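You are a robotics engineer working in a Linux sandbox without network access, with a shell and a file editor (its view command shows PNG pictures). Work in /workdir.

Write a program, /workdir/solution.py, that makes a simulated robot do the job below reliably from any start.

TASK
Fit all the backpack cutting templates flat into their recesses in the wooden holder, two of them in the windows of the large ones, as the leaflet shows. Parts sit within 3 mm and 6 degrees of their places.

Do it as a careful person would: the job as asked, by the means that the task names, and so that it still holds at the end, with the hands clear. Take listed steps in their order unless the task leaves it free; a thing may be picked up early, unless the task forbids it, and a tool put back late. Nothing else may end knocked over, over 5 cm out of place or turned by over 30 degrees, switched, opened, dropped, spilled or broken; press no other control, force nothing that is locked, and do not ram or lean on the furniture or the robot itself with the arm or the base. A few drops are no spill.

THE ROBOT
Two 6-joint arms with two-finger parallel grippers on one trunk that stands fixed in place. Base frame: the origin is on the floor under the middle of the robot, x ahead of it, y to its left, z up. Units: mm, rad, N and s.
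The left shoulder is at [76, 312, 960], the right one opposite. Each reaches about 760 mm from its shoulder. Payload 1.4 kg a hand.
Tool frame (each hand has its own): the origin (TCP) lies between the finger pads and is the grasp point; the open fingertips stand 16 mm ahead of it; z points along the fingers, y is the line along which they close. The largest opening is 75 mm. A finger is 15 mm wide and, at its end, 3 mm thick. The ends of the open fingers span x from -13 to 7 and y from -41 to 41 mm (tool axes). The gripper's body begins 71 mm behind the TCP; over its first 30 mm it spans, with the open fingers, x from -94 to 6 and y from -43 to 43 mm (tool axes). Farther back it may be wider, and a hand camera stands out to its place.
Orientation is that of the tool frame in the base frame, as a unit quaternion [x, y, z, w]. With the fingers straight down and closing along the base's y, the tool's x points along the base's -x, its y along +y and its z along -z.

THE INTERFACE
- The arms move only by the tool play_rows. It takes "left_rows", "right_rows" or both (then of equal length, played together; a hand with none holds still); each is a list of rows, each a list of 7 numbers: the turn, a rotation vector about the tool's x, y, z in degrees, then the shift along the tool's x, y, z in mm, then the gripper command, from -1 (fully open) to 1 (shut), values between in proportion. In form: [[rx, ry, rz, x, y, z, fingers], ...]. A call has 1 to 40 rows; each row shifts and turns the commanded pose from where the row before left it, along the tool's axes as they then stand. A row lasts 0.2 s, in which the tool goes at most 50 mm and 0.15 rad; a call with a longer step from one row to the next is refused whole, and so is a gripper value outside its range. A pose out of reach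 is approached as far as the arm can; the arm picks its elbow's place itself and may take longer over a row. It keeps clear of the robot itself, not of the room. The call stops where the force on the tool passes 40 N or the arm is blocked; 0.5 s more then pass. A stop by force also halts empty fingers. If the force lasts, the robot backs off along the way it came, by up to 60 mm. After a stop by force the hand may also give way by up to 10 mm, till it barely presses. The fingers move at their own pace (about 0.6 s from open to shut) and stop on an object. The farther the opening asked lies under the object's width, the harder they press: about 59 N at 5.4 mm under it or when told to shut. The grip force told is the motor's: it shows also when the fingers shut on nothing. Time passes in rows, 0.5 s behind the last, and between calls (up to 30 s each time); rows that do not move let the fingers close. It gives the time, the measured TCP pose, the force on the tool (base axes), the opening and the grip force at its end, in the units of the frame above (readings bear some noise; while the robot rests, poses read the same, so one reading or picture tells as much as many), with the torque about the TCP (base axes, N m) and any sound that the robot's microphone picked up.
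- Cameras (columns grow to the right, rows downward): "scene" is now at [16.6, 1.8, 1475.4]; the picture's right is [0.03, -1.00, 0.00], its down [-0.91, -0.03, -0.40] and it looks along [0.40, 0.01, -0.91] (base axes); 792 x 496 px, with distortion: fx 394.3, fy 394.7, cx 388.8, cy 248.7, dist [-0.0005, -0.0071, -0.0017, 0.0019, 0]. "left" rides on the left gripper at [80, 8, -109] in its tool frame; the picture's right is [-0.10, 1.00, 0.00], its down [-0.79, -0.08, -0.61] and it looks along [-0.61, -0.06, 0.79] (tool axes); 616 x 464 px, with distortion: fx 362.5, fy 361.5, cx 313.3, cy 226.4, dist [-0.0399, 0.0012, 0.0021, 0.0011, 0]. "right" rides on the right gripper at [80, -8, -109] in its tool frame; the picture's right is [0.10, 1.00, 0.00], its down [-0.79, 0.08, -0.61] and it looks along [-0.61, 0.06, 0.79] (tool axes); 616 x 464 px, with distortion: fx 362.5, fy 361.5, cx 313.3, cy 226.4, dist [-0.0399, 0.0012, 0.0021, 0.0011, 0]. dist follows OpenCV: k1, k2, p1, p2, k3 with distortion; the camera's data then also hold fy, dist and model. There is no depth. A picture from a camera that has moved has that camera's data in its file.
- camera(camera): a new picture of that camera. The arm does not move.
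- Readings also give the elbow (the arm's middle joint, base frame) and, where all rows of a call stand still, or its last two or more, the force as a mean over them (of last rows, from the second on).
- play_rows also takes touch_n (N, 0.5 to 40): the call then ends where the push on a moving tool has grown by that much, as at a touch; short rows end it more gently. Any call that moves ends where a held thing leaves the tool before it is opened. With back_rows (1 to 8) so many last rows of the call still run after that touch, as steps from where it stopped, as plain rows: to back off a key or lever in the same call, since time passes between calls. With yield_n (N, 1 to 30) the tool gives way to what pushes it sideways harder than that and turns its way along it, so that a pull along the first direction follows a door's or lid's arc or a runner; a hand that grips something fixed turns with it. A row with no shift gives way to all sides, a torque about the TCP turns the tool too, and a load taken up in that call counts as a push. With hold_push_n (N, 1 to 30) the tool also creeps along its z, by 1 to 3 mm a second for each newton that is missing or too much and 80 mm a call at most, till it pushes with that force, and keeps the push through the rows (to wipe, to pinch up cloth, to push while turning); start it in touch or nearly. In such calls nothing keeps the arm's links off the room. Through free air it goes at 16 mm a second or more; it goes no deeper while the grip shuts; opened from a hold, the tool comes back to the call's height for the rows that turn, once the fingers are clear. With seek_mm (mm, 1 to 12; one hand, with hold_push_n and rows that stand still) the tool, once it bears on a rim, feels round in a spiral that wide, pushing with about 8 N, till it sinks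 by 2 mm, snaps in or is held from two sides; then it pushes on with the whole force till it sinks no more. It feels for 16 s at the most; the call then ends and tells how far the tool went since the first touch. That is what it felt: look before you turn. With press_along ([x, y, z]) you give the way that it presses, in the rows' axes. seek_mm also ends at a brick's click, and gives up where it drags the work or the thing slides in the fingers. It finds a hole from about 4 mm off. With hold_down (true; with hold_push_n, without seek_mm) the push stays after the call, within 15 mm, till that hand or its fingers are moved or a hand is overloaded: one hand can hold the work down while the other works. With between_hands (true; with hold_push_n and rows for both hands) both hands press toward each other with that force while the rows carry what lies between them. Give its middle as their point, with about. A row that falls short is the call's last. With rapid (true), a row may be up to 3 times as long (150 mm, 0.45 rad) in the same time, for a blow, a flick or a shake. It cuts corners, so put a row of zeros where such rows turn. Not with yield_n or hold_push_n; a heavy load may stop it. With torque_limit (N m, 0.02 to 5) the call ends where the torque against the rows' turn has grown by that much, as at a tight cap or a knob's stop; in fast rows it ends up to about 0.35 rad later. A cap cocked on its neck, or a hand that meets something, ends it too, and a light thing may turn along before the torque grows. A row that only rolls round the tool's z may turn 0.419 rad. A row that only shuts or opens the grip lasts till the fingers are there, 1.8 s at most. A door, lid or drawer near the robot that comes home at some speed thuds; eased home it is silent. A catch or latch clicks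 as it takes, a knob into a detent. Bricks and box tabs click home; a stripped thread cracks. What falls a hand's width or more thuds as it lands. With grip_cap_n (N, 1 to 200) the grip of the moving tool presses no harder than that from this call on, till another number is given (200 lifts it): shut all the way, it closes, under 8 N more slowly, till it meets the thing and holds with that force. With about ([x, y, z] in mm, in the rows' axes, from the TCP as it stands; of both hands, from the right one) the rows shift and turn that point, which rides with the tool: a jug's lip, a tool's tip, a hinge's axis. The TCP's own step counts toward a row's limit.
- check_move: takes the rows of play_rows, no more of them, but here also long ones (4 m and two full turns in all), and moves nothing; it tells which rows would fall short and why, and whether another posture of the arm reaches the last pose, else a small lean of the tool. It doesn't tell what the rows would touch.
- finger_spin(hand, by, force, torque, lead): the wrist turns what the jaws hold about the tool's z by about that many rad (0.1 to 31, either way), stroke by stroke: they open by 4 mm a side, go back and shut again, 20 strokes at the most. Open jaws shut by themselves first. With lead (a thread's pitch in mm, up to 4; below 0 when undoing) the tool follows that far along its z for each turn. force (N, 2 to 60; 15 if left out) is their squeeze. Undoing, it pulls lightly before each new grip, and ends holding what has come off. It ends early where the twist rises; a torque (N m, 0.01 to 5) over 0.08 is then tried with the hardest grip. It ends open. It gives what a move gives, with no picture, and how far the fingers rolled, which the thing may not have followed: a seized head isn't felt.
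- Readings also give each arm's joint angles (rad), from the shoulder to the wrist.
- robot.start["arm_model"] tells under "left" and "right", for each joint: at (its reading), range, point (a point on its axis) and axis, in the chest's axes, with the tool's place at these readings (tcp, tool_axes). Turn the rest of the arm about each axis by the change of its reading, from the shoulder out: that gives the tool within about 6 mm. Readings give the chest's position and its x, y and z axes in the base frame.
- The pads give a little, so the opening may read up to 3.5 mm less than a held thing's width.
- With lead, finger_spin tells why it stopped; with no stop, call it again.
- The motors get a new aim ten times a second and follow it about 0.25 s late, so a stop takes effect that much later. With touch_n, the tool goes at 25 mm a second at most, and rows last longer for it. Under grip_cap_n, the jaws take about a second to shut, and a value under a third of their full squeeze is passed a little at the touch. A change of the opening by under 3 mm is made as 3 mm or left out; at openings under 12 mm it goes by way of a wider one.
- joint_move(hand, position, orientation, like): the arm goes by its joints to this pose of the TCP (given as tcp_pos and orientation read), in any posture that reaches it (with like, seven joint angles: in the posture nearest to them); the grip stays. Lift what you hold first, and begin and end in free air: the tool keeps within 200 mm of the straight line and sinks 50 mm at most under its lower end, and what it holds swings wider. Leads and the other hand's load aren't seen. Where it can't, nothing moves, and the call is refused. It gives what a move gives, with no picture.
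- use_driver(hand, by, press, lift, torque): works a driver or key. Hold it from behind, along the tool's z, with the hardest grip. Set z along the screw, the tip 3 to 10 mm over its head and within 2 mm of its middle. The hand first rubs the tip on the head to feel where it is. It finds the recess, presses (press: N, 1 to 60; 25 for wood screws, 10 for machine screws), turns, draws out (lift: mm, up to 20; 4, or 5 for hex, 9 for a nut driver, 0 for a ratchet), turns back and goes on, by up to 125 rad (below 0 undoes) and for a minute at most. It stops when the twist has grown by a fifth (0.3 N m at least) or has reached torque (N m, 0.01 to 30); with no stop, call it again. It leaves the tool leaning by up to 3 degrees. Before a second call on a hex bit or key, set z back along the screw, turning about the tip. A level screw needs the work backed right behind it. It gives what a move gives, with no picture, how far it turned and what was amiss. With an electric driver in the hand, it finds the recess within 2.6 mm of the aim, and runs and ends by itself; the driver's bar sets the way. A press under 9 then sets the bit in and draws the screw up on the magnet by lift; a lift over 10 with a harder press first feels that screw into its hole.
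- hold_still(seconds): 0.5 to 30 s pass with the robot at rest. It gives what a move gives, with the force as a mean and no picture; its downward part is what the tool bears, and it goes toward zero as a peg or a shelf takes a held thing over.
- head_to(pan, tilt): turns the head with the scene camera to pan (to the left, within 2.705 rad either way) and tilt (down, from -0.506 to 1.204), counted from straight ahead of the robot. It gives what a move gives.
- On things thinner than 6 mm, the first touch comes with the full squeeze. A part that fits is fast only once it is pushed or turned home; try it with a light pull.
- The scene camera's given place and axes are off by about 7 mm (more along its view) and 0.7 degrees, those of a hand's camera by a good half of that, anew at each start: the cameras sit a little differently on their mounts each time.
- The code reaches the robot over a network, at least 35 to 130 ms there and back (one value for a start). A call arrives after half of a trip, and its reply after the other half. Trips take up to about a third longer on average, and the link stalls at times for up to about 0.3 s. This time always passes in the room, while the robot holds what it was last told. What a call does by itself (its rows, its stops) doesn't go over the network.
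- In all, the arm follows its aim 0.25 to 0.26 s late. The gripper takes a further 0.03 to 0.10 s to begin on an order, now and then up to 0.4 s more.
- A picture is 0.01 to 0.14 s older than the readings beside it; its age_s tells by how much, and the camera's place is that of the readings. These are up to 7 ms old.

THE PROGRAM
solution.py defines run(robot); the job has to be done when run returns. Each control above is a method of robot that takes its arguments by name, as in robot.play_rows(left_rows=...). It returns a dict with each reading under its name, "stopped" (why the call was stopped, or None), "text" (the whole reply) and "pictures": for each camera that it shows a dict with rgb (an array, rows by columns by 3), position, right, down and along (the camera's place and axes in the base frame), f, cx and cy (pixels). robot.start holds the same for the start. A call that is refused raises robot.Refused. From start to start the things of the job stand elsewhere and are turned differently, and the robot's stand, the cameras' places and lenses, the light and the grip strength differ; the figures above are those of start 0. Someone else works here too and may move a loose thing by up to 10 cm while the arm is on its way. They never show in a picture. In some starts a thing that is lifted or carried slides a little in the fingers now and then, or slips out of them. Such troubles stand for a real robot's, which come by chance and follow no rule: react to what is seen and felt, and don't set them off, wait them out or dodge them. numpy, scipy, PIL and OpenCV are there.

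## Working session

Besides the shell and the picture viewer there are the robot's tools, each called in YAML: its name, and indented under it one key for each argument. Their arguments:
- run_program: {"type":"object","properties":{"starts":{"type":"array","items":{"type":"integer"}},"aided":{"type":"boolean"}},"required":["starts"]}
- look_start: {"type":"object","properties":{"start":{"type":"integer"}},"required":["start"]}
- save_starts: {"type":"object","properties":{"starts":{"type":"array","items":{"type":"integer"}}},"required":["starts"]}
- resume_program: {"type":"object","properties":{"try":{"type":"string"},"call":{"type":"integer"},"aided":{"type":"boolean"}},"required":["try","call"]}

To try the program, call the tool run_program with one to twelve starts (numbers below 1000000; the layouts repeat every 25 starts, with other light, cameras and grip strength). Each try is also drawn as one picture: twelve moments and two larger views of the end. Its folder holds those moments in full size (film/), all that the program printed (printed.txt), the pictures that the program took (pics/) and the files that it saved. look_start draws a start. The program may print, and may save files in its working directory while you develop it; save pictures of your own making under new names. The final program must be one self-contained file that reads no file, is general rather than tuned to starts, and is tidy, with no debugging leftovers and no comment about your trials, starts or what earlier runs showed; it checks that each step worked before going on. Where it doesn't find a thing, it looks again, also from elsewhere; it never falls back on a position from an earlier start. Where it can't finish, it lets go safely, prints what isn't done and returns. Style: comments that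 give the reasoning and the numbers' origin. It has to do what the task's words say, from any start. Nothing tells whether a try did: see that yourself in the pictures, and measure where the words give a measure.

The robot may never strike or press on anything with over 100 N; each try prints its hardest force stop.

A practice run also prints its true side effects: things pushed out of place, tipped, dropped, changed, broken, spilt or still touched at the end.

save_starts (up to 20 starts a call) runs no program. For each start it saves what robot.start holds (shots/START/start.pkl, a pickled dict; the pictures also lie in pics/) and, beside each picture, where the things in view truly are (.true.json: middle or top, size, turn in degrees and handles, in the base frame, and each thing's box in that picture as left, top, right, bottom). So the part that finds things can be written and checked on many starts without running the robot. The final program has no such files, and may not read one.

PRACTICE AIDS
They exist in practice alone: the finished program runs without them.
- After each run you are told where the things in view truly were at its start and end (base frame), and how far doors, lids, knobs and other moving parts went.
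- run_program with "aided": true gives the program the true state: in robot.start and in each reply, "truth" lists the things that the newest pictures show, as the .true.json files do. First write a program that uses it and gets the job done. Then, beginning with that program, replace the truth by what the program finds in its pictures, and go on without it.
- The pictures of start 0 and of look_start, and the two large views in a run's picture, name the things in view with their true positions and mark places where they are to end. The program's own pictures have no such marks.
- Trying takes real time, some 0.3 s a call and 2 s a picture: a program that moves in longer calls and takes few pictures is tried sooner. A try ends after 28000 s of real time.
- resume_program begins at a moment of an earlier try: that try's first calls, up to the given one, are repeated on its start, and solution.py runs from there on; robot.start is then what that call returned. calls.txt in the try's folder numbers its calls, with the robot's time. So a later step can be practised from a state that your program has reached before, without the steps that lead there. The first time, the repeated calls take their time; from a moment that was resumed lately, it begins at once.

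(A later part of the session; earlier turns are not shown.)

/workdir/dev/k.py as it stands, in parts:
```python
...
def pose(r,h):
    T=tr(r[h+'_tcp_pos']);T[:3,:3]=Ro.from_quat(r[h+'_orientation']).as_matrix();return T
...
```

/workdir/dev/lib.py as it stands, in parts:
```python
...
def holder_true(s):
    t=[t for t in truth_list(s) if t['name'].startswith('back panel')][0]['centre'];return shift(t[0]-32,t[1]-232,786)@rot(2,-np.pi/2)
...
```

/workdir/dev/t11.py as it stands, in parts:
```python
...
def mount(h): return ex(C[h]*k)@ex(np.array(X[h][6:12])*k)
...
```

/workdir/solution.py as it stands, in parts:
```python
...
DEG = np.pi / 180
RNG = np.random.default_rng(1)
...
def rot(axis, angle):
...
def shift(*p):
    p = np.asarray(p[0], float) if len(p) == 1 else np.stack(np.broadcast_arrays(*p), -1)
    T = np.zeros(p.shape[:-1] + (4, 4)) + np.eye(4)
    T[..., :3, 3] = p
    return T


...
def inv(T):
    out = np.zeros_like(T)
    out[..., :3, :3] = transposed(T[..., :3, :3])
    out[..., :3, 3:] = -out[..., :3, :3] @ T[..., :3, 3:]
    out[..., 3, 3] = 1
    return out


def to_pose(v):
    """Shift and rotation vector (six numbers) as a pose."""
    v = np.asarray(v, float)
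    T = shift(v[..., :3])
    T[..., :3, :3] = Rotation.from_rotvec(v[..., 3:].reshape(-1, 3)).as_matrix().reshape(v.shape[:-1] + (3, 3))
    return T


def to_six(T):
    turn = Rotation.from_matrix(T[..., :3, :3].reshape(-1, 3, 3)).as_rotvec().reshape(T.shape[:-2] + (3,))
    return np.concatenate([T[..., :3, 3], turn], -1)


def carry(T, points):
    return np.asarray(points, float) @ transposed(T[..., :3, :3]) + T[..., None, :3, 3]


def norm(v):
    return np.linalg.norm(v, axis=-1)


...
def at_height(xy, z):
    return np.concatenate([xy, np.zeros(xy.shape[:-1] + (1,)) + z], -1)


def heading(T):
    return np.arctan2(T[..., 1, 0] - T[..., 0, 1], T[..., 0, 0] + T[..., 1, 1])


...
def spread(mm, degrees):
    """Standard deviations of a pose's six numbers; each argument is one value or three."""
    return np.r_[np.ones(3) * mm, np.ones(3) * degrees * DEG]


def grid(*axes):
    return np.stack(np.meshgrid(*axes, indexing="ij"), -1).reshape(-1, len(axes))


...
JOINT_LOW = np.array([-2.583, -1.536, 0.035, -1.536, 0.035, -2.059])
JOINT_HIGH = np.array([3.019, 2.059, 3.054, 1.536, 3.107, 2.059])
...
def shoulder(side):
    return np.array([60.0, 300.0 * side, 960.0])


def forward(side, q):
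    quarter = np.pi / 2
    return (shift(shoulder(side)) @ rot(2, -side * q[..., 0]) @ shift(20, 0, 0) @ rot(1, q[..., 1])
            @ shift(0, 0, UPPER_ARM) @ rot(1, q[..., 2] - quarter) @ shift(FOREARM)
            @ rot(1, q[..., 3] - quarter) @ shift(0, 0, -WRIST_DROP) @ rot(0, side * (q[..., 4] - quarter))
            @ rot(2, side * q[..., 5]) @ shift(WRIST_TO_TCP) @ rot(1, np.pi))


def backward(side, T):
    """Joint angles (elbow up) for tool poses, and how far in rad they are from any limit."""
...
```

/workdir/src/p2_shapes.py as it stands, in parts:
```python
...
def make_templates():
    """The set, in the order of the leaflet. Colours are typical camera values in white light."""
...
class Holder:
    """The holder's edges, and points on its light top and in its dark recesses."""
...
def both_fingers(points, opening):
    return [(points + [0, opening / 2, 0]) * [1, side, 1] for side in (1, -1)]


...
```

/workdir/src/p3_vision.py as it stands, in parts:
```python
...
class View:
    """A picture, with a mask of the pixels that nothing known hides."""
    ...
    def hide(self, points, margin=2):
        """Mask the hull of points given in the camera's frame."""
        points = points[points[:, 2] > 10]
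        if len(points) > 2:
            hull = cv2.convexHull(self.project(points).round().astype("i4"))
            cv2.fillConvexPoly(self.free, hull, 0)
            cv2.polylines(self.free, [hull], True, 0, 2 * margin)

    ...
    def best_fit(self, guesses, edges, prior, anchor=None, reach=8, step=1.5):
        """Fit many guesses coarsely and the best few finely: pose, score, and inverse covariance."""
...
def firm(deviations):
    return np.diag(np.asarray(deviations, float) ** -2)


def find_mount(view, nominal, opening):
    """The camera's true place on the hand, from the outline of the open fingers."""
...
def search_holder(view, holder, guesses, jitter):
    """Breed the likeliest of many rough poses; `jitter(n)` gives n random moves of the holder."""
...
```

View /workdir/v/a.png

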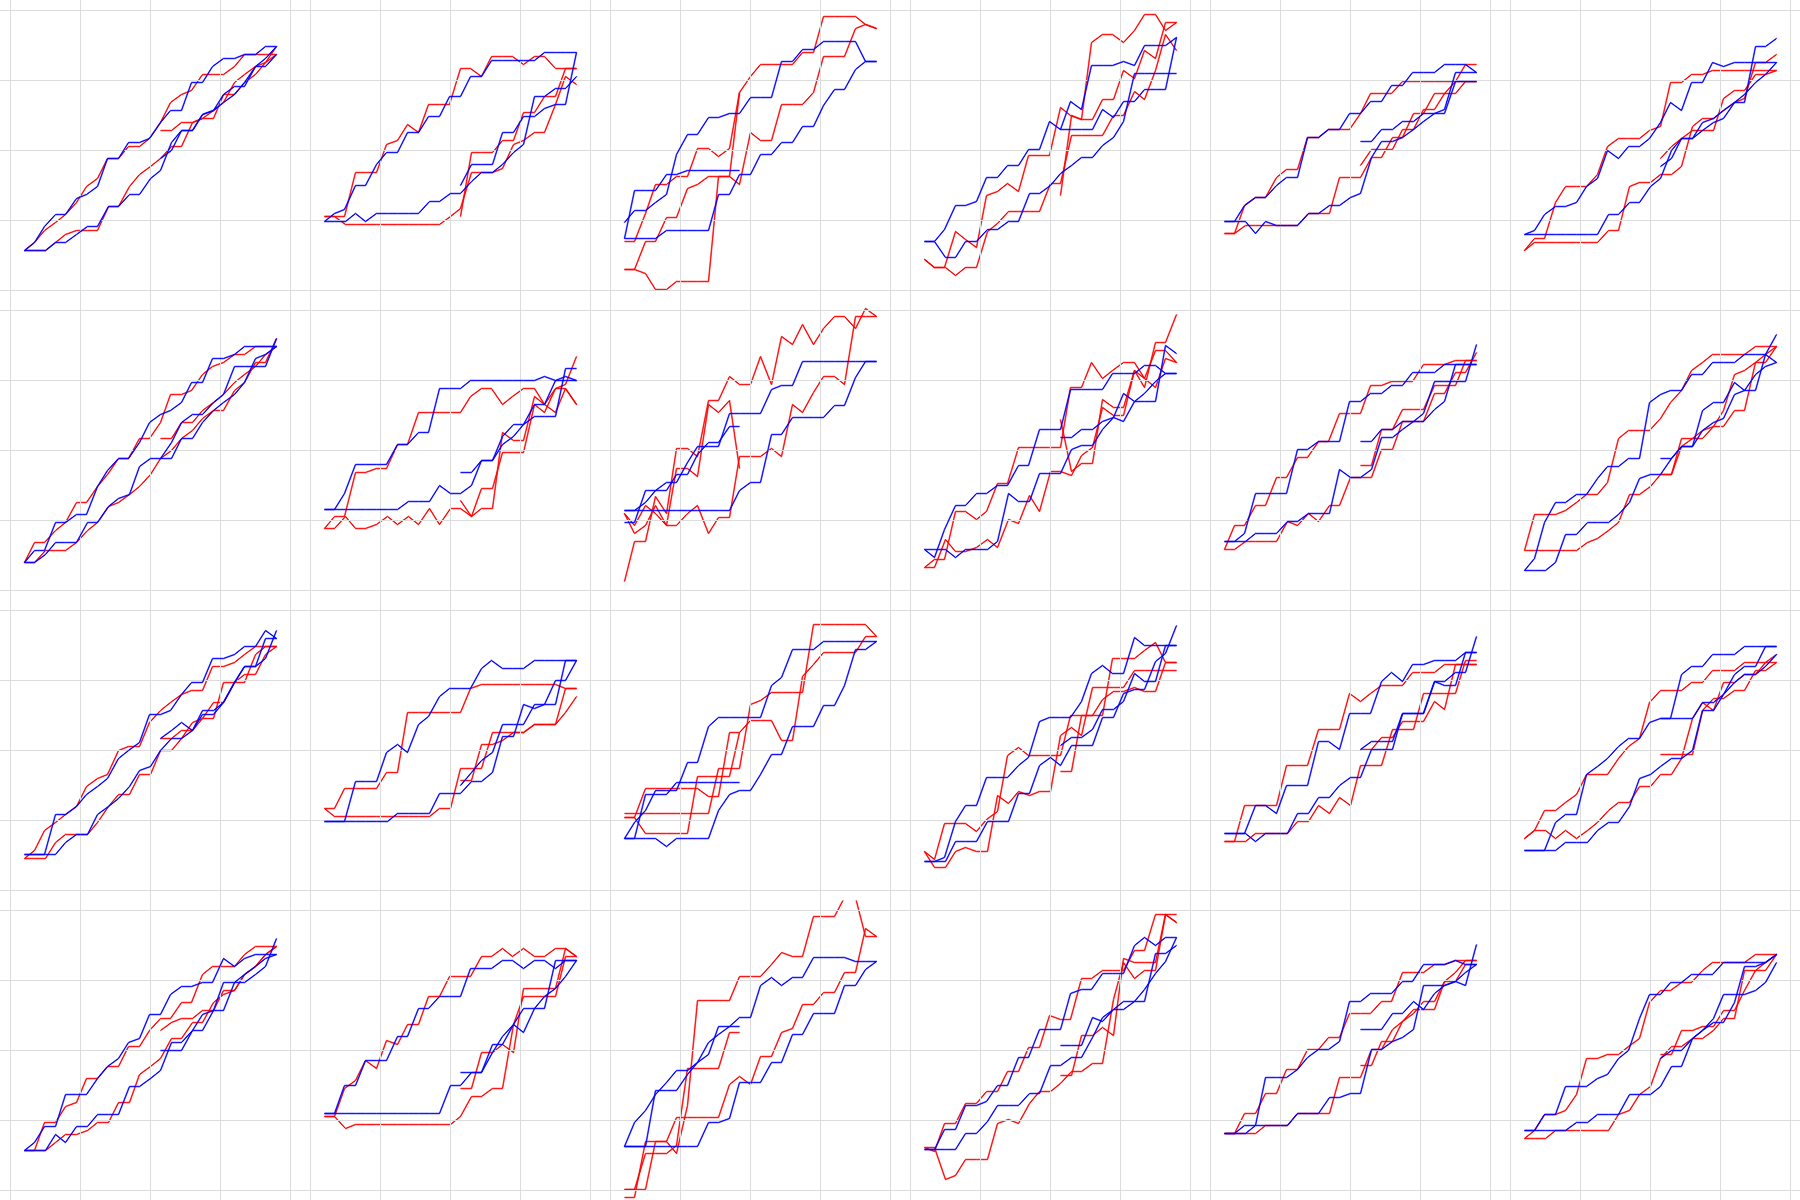

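```bash
cd /workdir; cat > src/p4_room.py <<'E'

# ------------------------------------------------------------------------------------ the room

def hull_cloud(corners, spacing):
    """Points on the surface of a convex body, about `spacing` apart."""
    corners = np.array(corners, float)
    points = []
    for a, b, c in corners[ConvexHull(corners).simplices]:
        n = int(max(norm(b - a), norm(c - a), norm(c - b)) / spacing) + 1
        points += [a + (b - a) * i / n + (c - a) * j / n for i in range(n + 1) for j in range(n + 1 - i)]
    points = np.r_[corners, points]
    first = np.unique((points / spacing).round(), axis=0, return_index=True)[1]
    return points[np.union1d(first, np.arange(len(corners)))]


FINGER_CLOUDS = hull_cloud(FINGER_HULLS[0], 5), hull_cloud(FINGER_HULLS[1], 14)
# The gripper's body, the camera, and the wrist's motors.
BODY_CLOUD = np.concatenate([hull_cloud(grid(*box), 30) for box in (
    ((-94, 7), (-43, 43), (-101, -62)), ((72, 106), (-22, 22), (-136, -100)), ((-85, 0), (-42, 42), (-270, -101)))])


class Room:
    """A height map of what the hands must keep clear of."""

    CELL, ORIGIN, SHAPE = 2.0, np.array([0.0, -1000.0]), (600, 1000)

    def __init__(self, holder, board, templates, without=None):
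        self.cells = self.ORIGIN + self.CELL * grid(*map(np.arange, self.SHAPE)).reshape(self.SHAPE + (2,))
        self.table = board[2, 3] - BOARD_HEIGHT
        x, y = np.moveaxis(self.local(board), -1, 0)
        self.ground = np.where((np.abs(x) < 400) & (np.abs(y) < 110), board[2, 3], self.table)
        x, y = np.moveaxis(self.local(holder.pose), -1, 0)
        self.ground[(np.abs(x) < 176) & (np.abs(y) < 88)] = holder.pose[2, 3]
        things = self.ground.copy()
        # The leaflet, 420 wide and 266 high, stands behind the board and leans back by 27 degrees.
        x, y = np.moveaxis(self.local(board), -1, 0)
        behind = (np.abs(x - 35) < 220) & (y > 115)
        things[behind] = self.table + np.minimum((y[behind] - 115) / np.tan(27 * DEG), 270)
        for t in templates:
            if t.pose is not None and t is not without:
                body = carry(t.pose, np.r_[t.points, at_height(t.face, PLATE), [(0, 0, KNOB_TOP)]])
                np.maximum.at(things, self.index(body), body[:, 2])
        self.near, self.far = (cv2.dilate(things.astype("f4"), cv2.getStructuringElement(cv2.MORPH_ELLIPSE, (n, n)))
                               for n in (3, 11))

    def local(self, pose):
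        return (self.cells - pose[:2, 3]) @ pose[:2, :2]

    def index(self, points):
        cell = np.clip(((points[..., :2] - self.ORIGIN) / self.CELL).round().astype(int), 0, np.array(self.SHAPE) - 1)
        return cell[..., 0], cell[..., 1]

    def height(self, points):
        return self.ground[self.index(points)]

    def above(self, poses, cloud, heights):
        points = carry(poses, cloud)
        return (points[..., 2] - heights[self.index(points)]).min(-1)

    def clearance(self, tools, opening):
        """Free height under the hand. All but the fingers' ends keep 10 mm aside and 5 mm more above."""
        tips, roots = (np.concatenate(both_fingers(cloud, opening)) for cloud in FINGER_CLOUDS)
        roots = roots[roots[:, 2] < -12]
        return np.minimum(self.above(tools, tips, self.near), self.above(tools, np.r_[roots, BODY_CLOUD], self.far) - 5)

E
cat > src/p5_arm.py <<'E'

# -------------------------------------------------------------------------------------- the arms

WIDE_OPEN = 75.0


class Trouble(Exception):
    """A step did not work as planned."""


class Arm:
    """One arm with its camera: where it truly is, and how to bring it where it should be.

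    The readings differ from the truth by an offset in each joint and by a shift of the whole arm.
    Both are learnt from pictures of the holder.
    """

    ERRORS = np.r_[np.array([1, 1, 1, 4, 3, 4]) * DEG, spread(15, 1)]
    # How far a joint's command must lead before the joint overcomes its friction.
    DEAD_BAND = np.array([0.2, 0.75, 0.55, 0.3, 0.4, 0.35]) * DEG

    def __init__(self, robot, name, side):
        self.robot, self.name, self.side = robot, name, side
        self.read(robot.start)
        self.command, self.aperture = self.reading, WIDE_OPEN
        self.mount = inv(self.reading) @ View(robot.start["pictures"][name]).pose
        self.errors, self.doubt, self.sightings = np.zeros(12), np.diag(self.ERRORS ** 2), []
        self.lead = np.stack([self.DEAD_BAND] * 2)
        self.held = self.in_hand = None

    def read(self, reply):
        self.joints = np.delete(reply[self.name + "_joint angles"], 2)
        self.reading = forward(self.side, self.joints)
        # The joints are told in steps of 0.1 degrees, the position more finely.
        self.finer = reply[self.name + "_tcp_pos"] - self.reading[:3, 3]
        self.reading[:3, 3] += self.finer
        self.opening = reply[self.name + "_width"]
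        self.force = np.array(reply[self.name + "_ft_force"])

    # ---- calibration

    def base(self, errors):
        return shift(shoulder(self.side)) @ to_pose(errors[..., 6:]) @ shift(-shoulder(self.side))

    def tool_at(self, joints, errors=None):
        errors = self.errors if errors is None else errors
        return self.base(errors) @ forward(self.side, joints + errors[..., :6])

    def joints_for(self, tools):
        """Joint readings at which the tool truly is at these poses, and their margin to the limits."""
        joints, margin = backward(self.side, inv(self.base(self.errors)) @ tools)
        joints = joints - self.errors[:6]
        return joints, np.minimum(margin, backward(self.side, forward(self.side, joints))[1])

    @property
    def tool(self):
        return shift(self.finer) @ self.tool_at(self.joints)

    def learn(self, camera):
        """Add a camera pose measured on the holder, and solve for the arm's errors anew."""
        self.sightings.append((self.joints, shift(-self.finer) @ camera @ inv(self.mount)))
        joints, tools = map(np.array, zip(*self.sightings))
        noise = spread(1.0, 0.2)   # play in the joints, which no reading shows
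        for _ in range(4):
            trials = self.errors + np.r_[np.zeros((1, 12)), np.diag(self.ERRORS) * 1e-3]
            misses = (to_six(inv(tools) @ self.tool_at(joints, trials[:, None])) / noise).reshape(13, -1)
            slope = (misses[1:] - misses[0]) / (self.ERRORS[:, None] * 1e-3)
            weight = np.repeat(1 / (1 + (misses[0].reshape(-1, 6) ** 2).sum(1) / 50), 6)
            self.doubt = np.linalg.inv(slope * weight @ slope.T + firm(self.ERRORS))
            self.errors = self.errors - self.doubt @ (slope * weight @ misses[0] + firm(self.ERRORS) @ self.errors)

    def possible_cameras(self, count):
        errors = RNG.multivariate_normal(self.errors, self.doubt, count)
        return self.tool_at(self.joints, errors) @ to_pose(RNG.normal(size=(count, 6)) * spread(1.0, 0.2)) @ self.mount

    def look(self):
        view = View(self.robot.camera(camera=self.name)["pictures"][self.name])
        view.pose = self.tool @ self.mount
        return view

    def hide_hand(self, view):
        half = self.opening / 2 + 27
        carriage = grid((8, -94), (-half, half), (-62, -110))
        for body in [carriage] + [hull for half_finger in FINGER_HULLS for hull in both_fingers(half_finger, self.opening)]:
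            view.hide(carry(inv(self.mount), body))
        return view

    # ---- motion

    def play(self, path, **options):
        """Command a row for each set of joint angles. Tells why the arm stopped early, if it did."""
        grip = float(np.clip(1 - 2 * self.aperture / WIDE_OPEN, -1, 1))
        poses = forward(self.side, np.array(path))
        for chunk in np.split(poses, range(40, len(poses), 40)):
            steps = to_six(inv(np.r_[self.command[None], chunk[:-1]]) @ chunk)
            rows = np.c_[steps[:, 3:] / DEG, steps[:, :3], np.full(len(chunk), grip)]
            reply = self.robot.play_rows(**{self.name + "_rows": rows.tolist()}, **options)
            self.read(reply)
            self.reply = reply
            self.command = chunk[-1]
            if reply["stopped"] or "out of reach" in reply["text"]:
                self.command = self.reading
                return reply["stopped"] or "out of reach"
        return None

    @property
    def aim(self):
        return backward(self.side, self.command)[0]

    def between(self, start, end, speed):
        """Joint angles from after `start` to `end`, so that a row stays under `speed` mm and 0.12 rad."""
        line = forward(self.side, np.linspace(start, end, 21))
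        steps = to_six(inv(line[:-1]) @ line[1:])
        rows = 20 * max(norm(steps[:, :3]).max() / speed, norm(steps[:, 3:]).max() / min(0.12, speed / 150))
        return list(np.linspace(start, end, int(rows) + 2)[1:])

    def jump(self, joints):
        """Go by the robot's own joint move, which also fixes the commanded pose anew."""
        T = forward(self.side, joints)
        self.read(self.robot.joint_move(hand=self.name, position=T[:3, 3].tolist(),
                                        orientation=Rotation.from_matrix(T[:3, :3]).as_quat().tolist()))
        self.command = T

    def travel(self, room, goal):
        """Go to joint angles by the first clear way: straight, or raised and drawn back at the ends."""
        start = self.aim
        raises = np.array([[0, -0.12, 0, 0.06, 0, 0], [0, -0.3, 0.2, 0.05, 0, 0], [0, -0.65, 0.7, -0.1, 0, 0]])
        routes = [[start, goal]] + [[start, np.clip(start + up, JOINT_LOW + 0.05, JOINT_HIGH - 0.05),
                                     np.clip(goal + up, JOINT_LOW + 0.05, JOINT_HIGH - 0.05), goal] for up in raises]
        worst = []
        for route in routes:
            tools = self.tool_at(np.array([start] + [q for a, b in zip(route, route[1:]) for q in self.between(a, b, 8)]))
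            free = room.clearance(tools, max(self.opening, self.aperture))
            if self.held:
                free = np.minimum(free, room.above(tools @ self.in_hand, self.held.points, room.near))
            # Near its ends a way may be as tight as they are; farther off it needs 30 mm.
            wanted = np.minimum.reduce([np.full(len(free), 30.0)] + [
                min(free[i], 20) - 3 + 0.25 * norm(tools[:, :3, 3] - tools[i, :3, 3]) for i in (0, -1)])
            worst.append((free - wanted).min())
            if worst[-1] >= 0:
                break
        route = routes[int(np.argmax(worst))]
        path = [q for a, b in zip(route, route[1:]) for q in self.between(a, b, 30)]
        # Slow down at the end and lead by the dead band, so that the arm arrives and stays there.
        lead = self.DEAD_BAND * np.clip((goal - route[-2]) / (2 * DEG), -1, 1)
        last = path[-2] if len(path) > 1 else start
        stop = self.play(path[:-1] + [(last + 2 * goal) / 3, goal + lead, goal + lead, goal])
        if stop:
            raise Trouble(f"the {self.name} arm stopped on its way: {stop}")

    def glide(self, target, speed=8, learn=True, **options):
        """A short straight move in which each joint is led by its dead band from the start."""
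        now, goal = self.joints_for(np.array([self.tool, target]))[0]
        change = goal - now
        way = (change > 0).astype(int), np.arange(6)
        moving = np.abs(change) > 0.05 * DEG
        lead = np.sign(change) * self.lead[way] * moving
        path = [now + lead * 0.7] + [q + lead for q in self.between(now, goal, speed)] + [goal + lead, goal]
        stop = self.play(self.between(self.aim, path[0], 30)[:-1] + path, **options)
        if learn and not stop:
            short = (goal - self.joints_for(self.tool)[0]) * np.sign(change) * moving
            self.lead[way] = np.clip(self.lead[way] + 0.5 * short, 0.4 * self.DEAD_BAND, 1.7 * self.DEAD_BAND)
        return stop

    def settle(self, target, mm, tries=4):
        for _ in range(tries):
            miss = to_six(inv(self.tool) @ target)
            if norm(miss[:3]) < mm and norm(miss[3:]) < mm * 0.5 * DEG:
                return
            self.glide(target)

    def grip(self, aperture, **options):
        self.aperture = aperture
        return self.play([self.aim], **options)

E
cat > dev/x2.py <<'E'
import pickle,time
np.set_printoptions(precision=2,suppress=True,linewidth=170)
K6=np.array([1,1,1,DEG,DEG,DEG])
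def sixd(T): return to_six(T)/K6
DOWN=rot(1,np.pi)
def grasp(yaw,pitch): return shift(0,0,17)@rot(2,yaw)@rot(1,-pitch)@DOWN@shift(0,0,-8)
class Exp:
    def __init__(s,robot):
        s.robot=robot;s.log=[];s.TS=make_templates();s.H=Holder(s.TS);s.arms=[Arm(robot,'left',1),Arm(robot,'right',-1)]
    def note(s,tag,a,v,**k): s.log.append(dict(tag=tag,h=a and a.name,pic=v.picture,pose=v.pose,mount=a and a.mount,opening=a and a.opening,joints=a and a.joints,**k))
    def park(s,a): return backward(a.side,shift(230,500*a.side,985)@DOWN)[0]
    def start(s):
        for a in s.arms: a.jump(s.park(a))
        s.robot.head_to(pan=0,tilt=1.0)
        r=s.robot.camera(camera='scene');v=View(r['pictures']['scene']);H=s.H
        g=grid(np.arange(350,720,18.),np.arange(-300,301,18.),np.arange(0,360,12)*DEG)
        G=search_holder(v,H,inv(v.pose)@shift(at_height(g[:,:2],786))@rot(2,g[:,2]),lambda n:RNG.normal(size=(n,6))*spread([15,15,10],[1e-3,1e-3,8]))
        T,sc,_=v.best_fit(G[:6],H.edges,firm(spread([20,20,10],[.7,.7,10])),step=3)
        W=v.pose@T;H.pose=shift(W[:3,3])@rot(2,heading(W));v.pose=H.pose@inv(T);s.board=H.pose@shift(0,-14,-18);s.note('scene',None,v,truth=r['truth'],holder=H.pose)
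        th=[t for t in r['truth'] if t['name'].startswith('template hol')][0];s.W2T=shift(th['centre'][:2]+[786])@rot(2,np.radians(th['yaw']))@inv(H.pose)
        for t in s.TS:
            q=[q for q in r['truth'] if q['name'].startswith(t.name)][0]
            t.pose=inv(s.W2T)@shift(q['centre'])@rot(2,np.radians(q['yaw']))@shift(-np.r_[(t.rim.max(0)+t.rim.min(0))/2,12])
        s.room=Room(H,s.board,s.TS)
    def locate(s,a,v,learn=True):
        H=s.H;T0=inv(v.pose)@H.pose;G=inv(a.possible_cameras(300))@H.pose
        prior=np.linalg.inv(np.cov(to_six(inv(T0)@G).T)*4)
        T,sc,_=v.best_fit(np.r_[T0[None],G[:11]],H.edges,prior,T0,step=3)
        if sc<.5:
            G=inv(a.possible_cameras(6000))@H.pose;D=to_six(inv(T0)@G)
            G=search_holder(v,H,G,lambda n:D[RNG.integers(len(D),size=n)])
            T,sc2,_=v.best_fit(G,H.edges,prior,T0,step=3);print('  wide',sc,sc2);sc=sc2
        cam=H.pose@inv(T);print('  holder',round(sc,2),sixd(inv(v.pose@inv(a.mount))@cam@inv(a.mount)))
        if sc>.45:
            if learn: a.learn(cam)
            v.pose=cam
        return sc
    def viewpose(s,a,p,yaws,tilts,dist=110):
        g=grid(yaws,tilts);az=np.arctan2(*(p-shoulder(a.side))[1::-1])
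        T=shift(p)@rot(2,az+g[:,0])@rot(1,-g[:,1])@DOWN@shift(25,0,-dist)
        q,m=a.joints_for(T);cost=np.abs(g[:,0]-yaws[len(yaws)//2])+np.abs(g[:,1]-tilts[0])+1e3*((m<.1)|(s.room.clearance(T,75)<35));return q[cost.argmin()]
    def calib(s,a):
        for i,(u,yaw,tilt,d) in enumerate([(60,0,15,170),(110,-70,10,130),(90,70,10,130),(0,0,45,130)]):
            a.travel(s.room,s.viewpose(a,carry(s.H.pose,[[-a.side*u,-10,0]])[0],(yaw+np.arange(-30,31,10))*DEG,(tilt+np.arange(0,45,5))*DEG,d));v=a.look()
            if i==0:
                M,sc=find_mount(v,a.mount,a.opening);print('mount',sc,sixd(inv(a.mount)@M));a.mount=M;v.pose=a.tool@M
            a.hide_hand(v);s.locate(a,v);s.note('cal',a,v)
        print(a.errors[:6]/DEG,a.errors[6:]/K6)
    def see(s,a,t,tag,mm=6,deg=3,n=60):
        v=a.hide_hand(a.look());T0=inv(v.pose)@t.pose
        G=T0@to_pose(RNG.normal(size=(n,6))*spread([mm,mm,mm/2],[1,1,deg]))
        T,sc,_=v.best_fit(G,t.edges,firm(spread(20,[2,2,20])),T0);W=v.pose@T
        print('  see',t.name,round(sc,2),sixd(inv(t.pose)@W));t.pose=W;s.note(tag,a,v,T=T,name=t.name)
    def plan(s,a,t):
        g=grid(np.arange(0,360,5)*DEG,np.arange(-20,46,5)*DEG);G=grasp(g[:,0],g[:,1]);room=Room(s.H,s.board,s.TS,t);best=None
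        for k in range(t.turns):
            goal=s.H.pose@t.seat@rot(2,2*np.pi*k/t.turns);ok=np.ones(len(G),bool);cost=np.abs(g[:,1])
            for P,c in((t.pose,0),(goal,0)):
                for up in(0,35):
                    q,m=a.joints_for(shift(0,0,up)@P@G);ok&=m>.08;cost=cost+.03/np.maximum(m,.01)
                ok&=room.clearance(shift(0,0,2)@P@G,26)>c
            cost[~ok]=1e9;i=cost.argmin()
            if best is None or cost[i]<best[0]: best=cost[i],G[i],goal,g[i]/DEG
        print('plan',t.name,best[0],best[3]);return best,room
    def pick(s,a,t):
        (c,G,goal,_),room=s.plan(a,t)
        if c>1e8: return
        a.aperture=36;a.travel(s.room,a.joints_for(shift(0,0,35)@t.pose@G)[0]);s.see(a,t,'hover')
        a.glide(shift(0,0,18)@t.pose@G);print('  glide',sixd(inv(shift(0,0,18)@t.pose@G)@a.tool))
        a.aperture=28;a.glide(t.pose@G);print('  glide',sixd(inv(t.pose@G)@a.tool));a.settle(t.pose@G,1.5);print('  settled',sixd(inv(t.pose@G)@a.tool))
        s.see(a,t,'down',1.5,1,20);print('  seen',sixd(inv(t.pose@G)@a.tool))
        a.grip(0,grip_cap_n=s.cap);print('  grip',a.opening,a.reply[a.name+'_gripper_force'],a.reply['time_s'])
        a.held=t;a.in_hand=inv(a.tool)@t.pose
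        a.glide(shift(0,0,35)@a.tool);t.pose=a.tool@a.in_hand;s.see(a,t,'lifted',1.5,1,20);a.in_hand=inv(a.tool)@t.pose;print('  in hand',sixd(G@a.in_hand),a.opening)
        return goal,room
    def both(s,a,t,goal,tag):
        v=a.hide_hand(a.look());T0=inv(a.mount)@a.in_hand
        T,sc,_=v.best_fit(T0@to_pose(RNG.normal(size=(12,6))*spread(.7,1)),t.edges,firm(spread(2,3)),T0)
        print('  held',round(sc,2),sixd(inv(T0)@T));a.in_hand=a.mount@T;v.hide(carry(T,t.points));s.locate(a,v);t.pose=v.pose@T
        print('  ',tag,'off',sixd(inv(goal)@t.pose),a.force);s.note(tag,a,v,T=T,name=t.name);return v.pose@inv(a.mount)
    def place(s,a,t,goal,room):
        a.travel(room,a.joints_for(shift(0,0,30)@goal@inv(a.in_hand))[0])
        W=s.both(a,t,goal,'over')
        for i in range(2):
            tg=a.tool@inv(W)@shift(0,0,9)@goal@inv(a.in_hand);a.glide(tg);print('  glide',sixd(inv(tg)@a.tool));a.settle(tg,.7);print('  settled',sixd(inv(tg)@a.tool))
            W=s.both(a,t,goal,'low')
        tg=a.tool@inv(W)@shift(0,0,4)@goal@inv(a.in_hand);a.glide(tg,4,False);W=s.both(a,t,goal,'touch')
        if (inv(goal)@t.pose)[2,3]>3:
            d=a.reading[:3,:3].T@a.tool[:3,:3]@W[:3,:3].T@[0,0,-1]
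            st=a.play([a.aim]*2,hold_push_n=8,seek_mm=3,press_along=(W[:3,:3].T@[0,0,-1]).tolist());print('  seek',st,a.reply['text'][:400].split('left_tcp')[0],a.reply['text'].split('head pan')[1]);a.command=a.reading
            s.both(a,t,goal,'sought')
        else:
            tg=a.tool@inv(W)@shift(0,0,-1)@goal@inv(a.in_hand);a.glide(tg,4,False);W=s.both(a,t,goal,'in')
        a.grip(28);a.held=None;a.glide(shift(0,0,35)@a.tool,learn=False);a.jump(a.aim)
        v=a.hide_hand(a.look());s.locate(a,v);T0=inv(v.pose)@t.pose
        T,sc,_=v.best_fit(T0@to_pose(RNG.normal(size=(30,6))*spread(1.5,1)),t.edges,firm(spread(5,5)),T0);t.pose=v.pose@T;print('  END',t.name,round(sc,2),sixd(inv(goal)@t.pose),a.reply['time_s']);s.note('end',a,v,T=T,name=t.name)
        s.room=Room(s.H,s.board,s.TS)
def run(robot):
    s=Exp(robot);s.cap=25;t0=time.time()
    try:
        s.start()
        for a,names in((s.arms[1],(0,3,7)),(s.arms[0],(1,6,10))):
            s.calib(a)
            for i in names:
                r=s.pick(a,s.TS[i])
                if r: s.place(a,s.TS[i],*r)
            a.aperture=75;a.travel(s.room,s.park(a))
    finally:
        pickle.dump(s.log,open('log.pkl','wb'));print('real',time.time()-t0)
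E
cat src/p[1-5]*.py dev/x2.py > solution.py; cat > dev/u6.py <<'E'
from lib import *
print([len(c) for c in FINGER_CLOUDS],len(BODY_CLOUD))
TS=make_templates();H=Holder(TS);H.pose=holder_true(0);t0=time.time();R=Room(H,H.pose@shift(0,-14,-18),TS);print(time.time()-t0,R.clearance(shift(400,0,[811,820])@rot(1,np.pi),26))
E
python3 dev/u6.py
```

```text
[74, 66] 124
0.09213614463806152 [ 8.5 17.5]
```

run_program:
  starts: [15]
  aided: true

```text
start 15: the program crashed; ended at 3 s after 4 calls; force stops 0; side effects: none; picture: runs/010_start15/film.png
truly, at the start (base frame, mm): back panel template middle [514.0, 142.0, 780.0], turned 90.0 degrees; front panel template middle [514.0, -322.0, 780.0], turned -96.0 degrees; left gusset template middle [519.0, -408.0, 780.0], turned 90.0 degrees; right gusset template middle [335.0, 27.0, 762.0], turned 174.0 degrees; left strap template middle [599.0, 332.0, 762.0], turned -103.0 degrees; right strap template middle [513.0, -485.0, 780.0], turned -69.0 degrees; bag floor template middle [400.0, 245.0, 780.0], turned 90.0 degrees; side pocket template middle [400.0, -315.0, 780.0], turned 0.0 degrees; handle template middle [388.0, 157.0, 780.0], turned -140.0 degrees; front pocket template middle [400.0, -390.0, 780.0], turned 180.0 degrees; lash patch template middle [409.0, -489.0, 780.0], turned 177.0 degrees
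truly, at the end (base frame, mm): back panel template middle [514.0, 142.0, 780.0], turned 90.0 degrees; front panel template middle [514.0, -322.0, 780.0], turned -96.0 degrees; left gusset template middle [519.0, -408.0, 780.0], turned 90.0 degrees; right gusset template middle [335.0, 27.0, 762.0], turned 174.0 degrees; left strap template middle [599.0, 332.0, 762.0], turned -103.0 degrees; right strap template middle [513.0, -485.0, 780.0], turned -69.0 degrees; bag floor template middle [400.0, 245.0, 780.0], turned 90.0 degrees; side pocket template middle [400.0, -315.0, 780.0], turned 0.0 degrees; handle template middle [388.0, 157.0, 780.0], turned -140.0 degrees; front pocket template middle [400.0, -390.0, 780.0], turned 180.0 degrees; lash patch template middle [409.0, -489.0, 780.0], turned 177.0 degrees
real 6.567111253738403
Traceback (most recent call last):
  File "solution.py", line 853, in run
    s.start()
    ~~~~~~~^^
  File "solution.py", line 772, in start
    th=[t for t in r['truth'] if t['name'].startswith('template hol')][0];s.W2T=shift(th['centre'][:2]+[786])@rot(2,np.radians(th['yaw']))@inv(H.pose)
       ~~~~~~~~~~~~~~~~~~~~~~~~~~~~~~~~~~~~~~~~~~~~~~~~~~~~~~~~~~~~~~~^^^
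IndexError: list index out of range
```

```bash
cd /workdir; python3 - <<'E'
s=open('dev/x2.py').read()
s=s.replace("""th=[t for t in r['truth'] if t['name'].startswith('template hol')][0];s.W2T=shift(th['centre'][:2]+[786])@rot(2,np.radians(th['yaw']))@inv(H.pose)""","""th=[t for t in r['truth'] if t['name'].startswith('back panel')][0]['centre'];s.W2T=shift(th[0]-32,th[1]-232,786)@rot(2,-np.pi/2)@inv(H.pose)""")
s=s.replace("""@rot(2,np.radians(q['yaw']))@shift(-np.r_""","""@rot(2,np.radians(q['yaw']))@shift(-np.r_""")
open('dev/x2.py','w').write(s)
E
cat src/p[1-5]*.py dev/x2.py > solution.py; wc -l src/*
```

```text
  134 src/p1_math.py
  210 src/p2_shapes.py
  168 src/p3_vision.py
   65 src/p4_room.py
  175 src/p5_arm.py
  752 total
```

run_program:
  starts: [15]
  aided: true

```text
start 15: the program ran to its end; ended at 316 s after 175 calls; force stops 0; side effects: none; picture: runs/011_start15/film.png
truly, at the start (base frame, mm): back panel template middle [514.0, 142.0, 780.0], turned 90.0 degrees; front panel template middle [514.0, -322.0, 780.0], turned -96.0 degrees; left gusset template middle [519.0, -408.0, 780.0], turned 90.0 degrees; right gusset template middle [335.0, 27.0, 762.0], turned 174.0 degrees; left strap template middle [599.0, 332.0, 762.0], turned -103.0 degrees; right strap template middle [513.0, -485.0, 780.0], turned -69.0 degrees; bag floor template middle [400.0, 245.0, 780.0], turned 90.0 degrees; side pocket template middle [400.0, -315.0, 780.0], turned 0.0 degrees; handle template middle [388.0, 157.0, 780.0], turned -140.0 degrees; front pocket template middle [400.0, -390.0, 780.0], turned 180.0 degrees; lash patch template middle [409.0, -489.0, 780.0], turned 177.0 degrees
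truly, at the end (base frame, mm): back panel template middle [514.0, 142.0, 780.0], turned 90.0 degrees; front panel template middle [510.0, -138.0, 792.0], turned -90.0 degrees; left gusset template middle [519.0, -408.0, 780.0], turned 90.0 degrees; right gusset template middle [335.0, 27.0, 762.0], turned 174.0 degrees; left strap template middle [508.0, 63.0, 792.0], turned -89.0 degrees; right strap template middle [508.0, -244.0, 792.0], turned -90.0 degrees; bag floor template middle [425.0, -92.0, 792.0], turned -89.0 degrees; side pocket template middle [400.0, -315.0, 780.0], turned 0.0 degrees; handle template middle [388.0, 157.0, 780.0], turned -140.0 degrees; front pocket template middle [491.0, -138.0, 792.0], turned -90.0 degrees; lash patch template middle [409.0, -489.0, 780.0], turned 177.0 degrees
 -0.03  0.69  0.1 ] [ 1.3 -0.6  0.6]
  glide [ 3.45  3.86  2.56 -0.2   0.32 -0.12]
  settled [-0.79  2.44  0.95 -0.21  0.07 -0.19]
  held 0.78 [-0.71 -1.05  0.47 -0.72  4.58  0.14]
  holder 0.69 [ 0.06 -0.65 -0.06  0.08 -0.29  0.01]
   low off [-3.24  0.13  9.37 -0.57  4.56  0.44] [-1.2  0.6  0.5]
  held 0.66 [ 0.26  0.62 -0.37 -2.66 -1.34 -0.42]
  holder 0.67 [ 0.49 -1.37 -0.43 -0.08 -0.1   0.07]
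   touch off [ 0.28  0.03  1.91 -2.96 -1.05 -0.26] [0.5 0.3 0.3]
  held 0.67 [-0.14 -0.28  0.08  1.54  0.94  0.36]
  holder 0.67 [ 0.14 -0.64 -0.19 -0.01  0.03  0.05]
   in off [-0.25  0.65  2.06  1.35  0.1   0.2 ] [-1.2 -0.7  2.9]
  holder 0.7 [-0.1  -0.52  0.64  0.06  0.06  0.14]
  END left strap 0.78 [-0.59  0.32  0.88 -0.52  4.58  0.09] 248.1
plan bag floor 0.7122407067459906 [160. -10.]
  see bag floor 0.69 [ 2.5   2.82 -2.09  1.47 -0.72  0.08]
  glide [-1.09 -0.51 -0.93 -0.15 -0.15  0.16]
  glide [ 0.42 -1.   -1.01 -0.07 -0.15 -0.17]
  settled [ 0.42 -1.   -1.01 -0.07 -0.15 -0.17]
  see bag floor 0.69 [ 0.05 -0.33  1.32 -2.36 -0.14  0.04]
  seen [ 0.44 -0.36  0.29  2.06 -1.09  0.25]
  grip 11.3 24.5 260.4
  see bag floor 0.72 [ 0.68 -0.19  0.75  0.31 -0.25  0.55]
  in hand [ 0.42 -0.37  0.78 -1.85 -0.56  0.56] 11.3
  held 0.69 [ 0.12  0.    0.58  0.62 -0.83 -0.26]
  wide 0.4063153828638954 0.7440903595063059
  holder 0.74 [-3.48  0.48  0.42 -0.31 -0.51 -0.2 ]
   over off [-5.93  2.24 31.74  0.78  0.09 -0.16] [-3.8  2.6 -0.5]
  glide [-1.12  0.42  0.32 -0.28 -0.06 -0.14]
  settled [ 1.35 -0.98 -3.12  0.06  0.07  0.09]
  held 0.71 [-0.22  0.   -0.82 -0.74  0.97  0.18]
  holder 0.7 [-3.55 -0.08  0.43 -0.26 -0.29 -0.22]
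   low off [ 0.6   0.96 10.97 -0.75  0.83  0.17] [-0.9 -0.2 -0.6]
  glide [-1.08  0.93  4.57 -0.41 -0.33 -0.1 ]
  settled [-0.27  0.86  1.35 -0.04 -0.06 -0.03]
  held 0.69 [-0.04  0.37 -0.69  1.62 -0.11 -0.13]
  holder 0.67 [-2.23 -0.1  -0.25 -0.37 -0.22 -0.08]
   low off [ 0.13 -0.81  7.36  1.48  0.04 -0.2 ] [-1.1  1.1  0.4]
  held 0.63 [-0.32  0.09  0.04  0.77  1.47  0.24]
  holder 0.66 [-1.33  0.5   0.43 -0.24 -0.16  0.03]
   touch off [ 1.42 -1.08  6.    1.02  1.31  0.11] [ 1.8 -1.1  0.2]
  seek None time_s: 305.3
 , tilt: [-0.002, 1.0]
  held 0.62 [ 0.26 -0.2   0.73 -0.99 -1.15  0.35]
  holder 0.67 [-1.   -0.17 -1.86 -0.07  0.23  0.07]
   sought off [ 2.84  0.8   2.59  0.33 -3.27  0.07] [-3.2  3.9  6.3]
  holder 0.76 [-1.61  0.81  1.17 -0.22 -0.11  0.28]
  END bag floor 0.7 [ 0.78 -0.58  2.03 -2.38 -2.11  0.33] 308.6
real 464.9865458011627
```

```bash
cd /workdir; head -135 runs/011_start15/printed.txt | cut -c1-150
```

```text
mount 0.9122144983170534 [ 1.   -0.28 -0.3   0.21  0.13  0.11]
  wide 0.3296561287512863 0.7947495415175722
  holder 0.79 [ -4.04 -10.54  -0.6    1.41   1.38  -1.88]
  holder 0.76 [ 0.67  0.93 -0.98 -0.1  -0.14 -0.19]
  holder 0.8 [-2.19  0.34 -0.6  -0.09  0.25 -0.02]
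  holder 0.7 [ 1.31 -1.97 -2.74  0.19  0.24 -0.17]
[ 0.35 -0.11  1.19  0.83  1.67 -1.28] [14.79 -3.93  3.91  0.15 -0.43  0.35]
plan front panel 0.4214619164658364 [5. 0.]
  see front panel 0.68 [ 0.39 -0.97  0.67  0.01 -0.55 -0.02]
  glide [ 1.28 -0.3   0.78  0.35  0.04 -0.07]
  glide [-0.25 -0.8  -1.52 -0.08 -0.13 -0.  ]
  settled [-0.22 -0.07 -0.82 -0.1  -0.02 -0.  ]
  see front panel 0.59 [ 0.13  0.23 -0.49 -0.11  0.05  0.01]
  seen [-0.04 -0.34 -1.31 -0.2  -0.08  0.  ]
  grip 11.3 21.7 36.4
  see front panel 0.65 [-0.38 -0.33  0.37  0.63 -0.29  0.49]
  in hand [-0.19 -0.06 -0.94  0.43 -0.23  0.43] 11.3
  held 0.63 [-0.13  0.22  0.19 -0.11  0.19 -0.1 ]
  holder 0.73 [-3.14  0.86  1.44  0.17  0.03  0.2 ]
   over off [ 5.89 -1.66 26.63 -0.62 -0.23 -0.28] [-2.1 -0.2 -0.4]
  glide [-1.65 -0.46  2.99  0.3  -0.13  0.22]
  settled [-0.93 -0.47  0.81  0.19 -0.12  0.16]
  held 0.63 [-0.07  0.03  0.05 -0.05  0.16 -0.03]
  holder 0.63 [-0.71 -0.33  1.7   0.35 -0.17 -0.16]
   low off [ 0.27 -1.78  7.25 -0.4  -0.17  0.04] [ 0.1 -0.1 -0.7]
  glide [-0.73  0.76  0.94 -0.    0.16  0.02]
  settled [-0.98  0.03  0.61  0.02 -0.07  0.07]
  held 0.63 [ 0.   -0.1   0.01  0.19 -0.14  0.06]
  holder 0.62 [ 0.46 -0.37  1.35  0.3  -0.24 -0.22]
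   low off [ 0.13 -0.39  8.15  0.18 -0.32  0.07] [ 1.3  0.2 -0.1]
  held 0.54 [-0.03  0.06  0.11 -0.01  0.11 -0.12]
  holder 0.63 [ 0.74  0.02  0.57  0.13 -0.1  -0.12]
   touch off [-0.42  0.1   5.9   0.14 -0.02  0.07] [-2.4 -0.8 -0.8]
  seek stopped in row 2 (right hand): it sank and bears again, or is held from two sides; the commanded pose is now the measured one time_s: 64.6
 , tilt: [-0.002, 1.0]
stopped in row 2 (right hand): it sank and bears again, or is held from two sides; the commanded pose is now the measured one
  held 0.53 [ 0.29  0.05  2.67  0.41 -0.42  0.06]
  holder 0.64 [-1.36  0.47  0.21 -0.15 -0.19 -0.03]
   sought off [-0.41 -0.44 -0.02 -0.48 -0.01  0.22] [ 0.4 -0.2 -0.1]
  holder 0.79 [-0.4   0.58 -0.33 -0.03  0.08 -0.03]
  END front panel 0.6 [-0.    0.72 -0.22 -0.12 -0.42  0.4 ] 67.8
plan front pocket 0.2378363005236092 [210.   0.]
  see front pocket 0.65 [ 2.83  4.63  0.66  0.01  0.49 -0.39]
  glide [-0.92  0.18 -0.71 -0.32  0.25 -0.23]
  glide [ 0.26 -0.24  0.19 -0.13  0.03  0.22]
  settled [ 0.26 -0.24  0.19 -0.13  0.03  0.22]
  see front pocket 0.59 [-0.12 -0.75 -0.27  1.25 -0.33 -0.26]
  seen [ 1.14 -1.23 -0.05 -1.04 -0.88 -0.04]
  grip 11.6 23.4 79.6
  see front pocket 0.55 [-0.42  1.11  0.48  0.35  1.1   0.13]
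  in hand [-0.79 -0.05  0.42  1.69  0.85  0.11] 11.4
  held 0.57 [ 0.79  0.26  0.32  0.46 -1.96 -0.28]
  holder 0.77 [-0.48  0.04 -0.62  0.16  0.1   0.29]
   over off [ 1.85 -1.45 30.43  0.08 -1.84 -0.91] [-0.5  0.  -1. ]
  glide [-1.    1.61  0.35 -0.3   0.14  0.11]
  settled [-0.41  0.38 -0.25  0.01 -0.06 -0.01]
  held 0.57 [0.48 0.51 1.53 0.94 0.37 0.5 ]
  holder 0.78 [-1.85 -0.26 -0.43 -0.01  0.07  0.05]
   low off [-1.   -0.63 10.78  0.78  0.36  0.73] [ 0.7  0.1 -0.8]
  glide [-0.7  -1.85 -2.97  0.37  0.06 -0.11]
  settled [ 0.04  0.64  1.65 -0.13 -0.11  0.14]
  held 0.58 [ 0.09  0.01  0.08 -0.03 -0.34  0.04]
  holder 0.77 [-2.13 -0.86 -0.83  0.05  0.2  -0.1 ]
   low off [-0.32 -0.24  7.92 -0.07 -0.38  0.05] [-1.9  0.2 -0.2]
  held 0.55 [ 0.81  0.67  0.97 -1.74 -0.58  0.88]
  holder 0.77 [-1.48 -0.74 -0.38  0.14  0.06  0.06]
   touch off [ 0.98  2.51  6.13 -1.48 -0.48  0.95] [-0.8 -0.7 -0.1]
  seek None time_s: 120.1
 , tilt: [-0.002, 1.0]
  held 0.41 [-1.07 -0.65 -0.16  1.33  0.85 -0.75]
  holder 0.76 [-1.31  0.59 -2.23  0.17  0.56 -0.08]
   sought off [-0.38  3.    1.54  2.52 -0.91 -0.36] [ 1.1 -1.   7.9]
  holder 0.76 [-2.63  0.2   0.95 -0.02 -0.1  -0.19]
  END front pocket 0.5 [-1.63  1.07 -1.58 -1.42  0.42 -0.28] 123.4
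plan right strap 0.4391416045418835 [155.   0.]
  see right strap 0.7 [ 4.19 -4.31  1.44  0.32  0.13 -0.17]
  glide [-0.16 -0.47 -2.1   0.32  0.02 -0.29]
  glide [-0.82 -0.46 -1.06  0.03  0.   -0.11]
  settled [-0.82 -0.46 -1.06  0.03  0.   -0.11]
  see right strap 0.61 [-2.09  1.09 -0.1  -0.17 -0.75  0.25]
  seen [ 1.88 -0.42 -1.14 -0.13 -0.75  0.13]
  grip 11.6 22.9 134.8
  see right strap 0.65 [-3.29  2.4  -5.92  0.92  0.7  -0.69]
  in hand [-5.09  2.42 -7.03  0.63  0.04 -0.44] 11.6
  held 0.58 [ 0.99 -0.72  1.96 -0.78  0.61  0.47]
  holder 0.76 [-2.08  0.34 -0.79  0.09 -0.37  0.12]
   over off [-1.67 -1.22 33.66 -0.73  1.13  0.62] [-1.3 -0.6 -0.4]
  glide [ 1.64 -0.22  1.5  -0.22 -0.1   0.23]
  settled [ 0.08 -0.31  1.05  0.11  0.16  0.  ]
  held 0.73 [ 1.75 -0.83  2.56 -1.02 -2.32  0.64]
  holder 0.78 [-1.84  0.43 -0.88  0.06 -0.24 -0.01]
   low off [ 2.14 -0.77 10.62 -1.04 -2.59  0.77] [-0.9 -0.1 -0.1]
  glide [-0.15  0.04  1.68  0.19  0.16 -0.22]
  settled [ 0.07 -0.31 -0.11  0.01  0.   -0.05]
  held 0.71 [ 1.37 -0.49  1.72 -0.78 -1.54  0.39]
  holder 0.78 [-1.96  0.85 -0.44  0.06 -0.14 -0.  ]
   low off [ 1.15 -0.49 10.55 -0.81 -1.61  0.43] [ 1.1  0.  -0.2]
  held 0.61 [ 1.77  0.2   1.96 -2.78 -1.55  1.33]
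  holder 0.76 [-2.1   0.89 -0.59 -0.15  0.01 -0.2 ]
   touch off [ 1.5   0.43  7.2  -2.93 -1.65  1.61] [1.1 0.  0. ]
  seek None time_s: 174.1
 , tilt: [-0.002, 1.0]
  held 0.6 [-1.85 -0.58  0.15 -1.01  1.89  0.11]
  holder 0.76 [ 0.16  0.41 -2.36  0.18  0.05  0.23]
   sought off [-0.36  0.84  0.63 -2.02 -0.18  1.07] [1.9 0.8 6.9]
  holder 0.81 [-1.38  1.47  0.85 -0.22 -0.04  0.06]
  END right strap 0.56 [-0.87  0.54  0.17 -0.48  1.26 -0.1 ] 177.4
mount 0.905239479811834 [ 6.11  3.58  7.93 -0.4  -0.2  -0.46]
  wide 0.22997196356262495 0.9152209582316767
  holder 0.92 [-5.77 -3.53  0.02 -0.24 -1.14 -2.18]
  holder 0.9 [-2.33 -0.66 -0.37 -0.05 -0.76 -0.03]
  holder 0.85 [-0.33  1.94  1.8  -0.42  0.04  0.09]
  holder 0.85 [ 1.29 -1.76 -5.6   0.46 -0.04  0.22]
[-0.57  0.52  0.96 -1.64 -1.04  1.14] [-4.76 -9.11  2.89  0.14 -1.12  0.57]
plan back panel 1000000000.0 [  0. -20.]
plan left strap 0.8383933251568745 [90. 30.]
  see left strap 0.81 [-1.82 -3.95  1.17  0.11 -0.15  0.33]
  glide [ 1.04  3.23  1.58 -0.31  0.24 -0.03]
  glide [ 2.32  2.42  0.42 -0.16  0.35 -0.16]
  settled [ 1.65  2.34  1.12 -0.12  0.05 -0.12]
  see left strap 0.84 [ 0.52  1.26 -0.99 -0.16 -0.73 -0.01]
  seen [ 2.29  2.56 -0.42 -0.77 -0.11  0.24]
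  grip 18.1 20.7 219.6
  see left strap 0.82 [-2.78 -0.59  0.26 -0.74  1.54  1.58]
  in hand [ 0.26  1.36  0.82 -0.92  0.74  1.4 ] 18.0
  held 0.67 [ 0.82  1.23 -0.26  1.01 -5.57 -0.04]
  holder 0.66 [-0.57 -0.11 -0.01 -0.23 -0.1  -0.02]
   over off [-3.65  3.35 26.94  0.76 -5.43 -0.09] [-0.8  0.8 -0.1]
  glide [-1.45  4.    1.3   0.01 -0.04 -0.49]
  settled [-2.02  4.28  2.9  -0.21 -0.23 -0.34]
  held 0.73 [-0.05 -0.35  0.02 -0.32  0.79 -0.07]
  holder 0.7 [-0.05 -1.04  0.14  0.02 -0.11  0.09]
   low off [-3.45  2.83  7.53 -0.03  0.69  0.1 ] [ 1.3 -0.6  0.6]
  glide [ 3.45  3.86  2.56 -0.2   0.32 -0.12]
  settled [-0.79  2.44  0.95 -0.21  0.07 -0.19]
```

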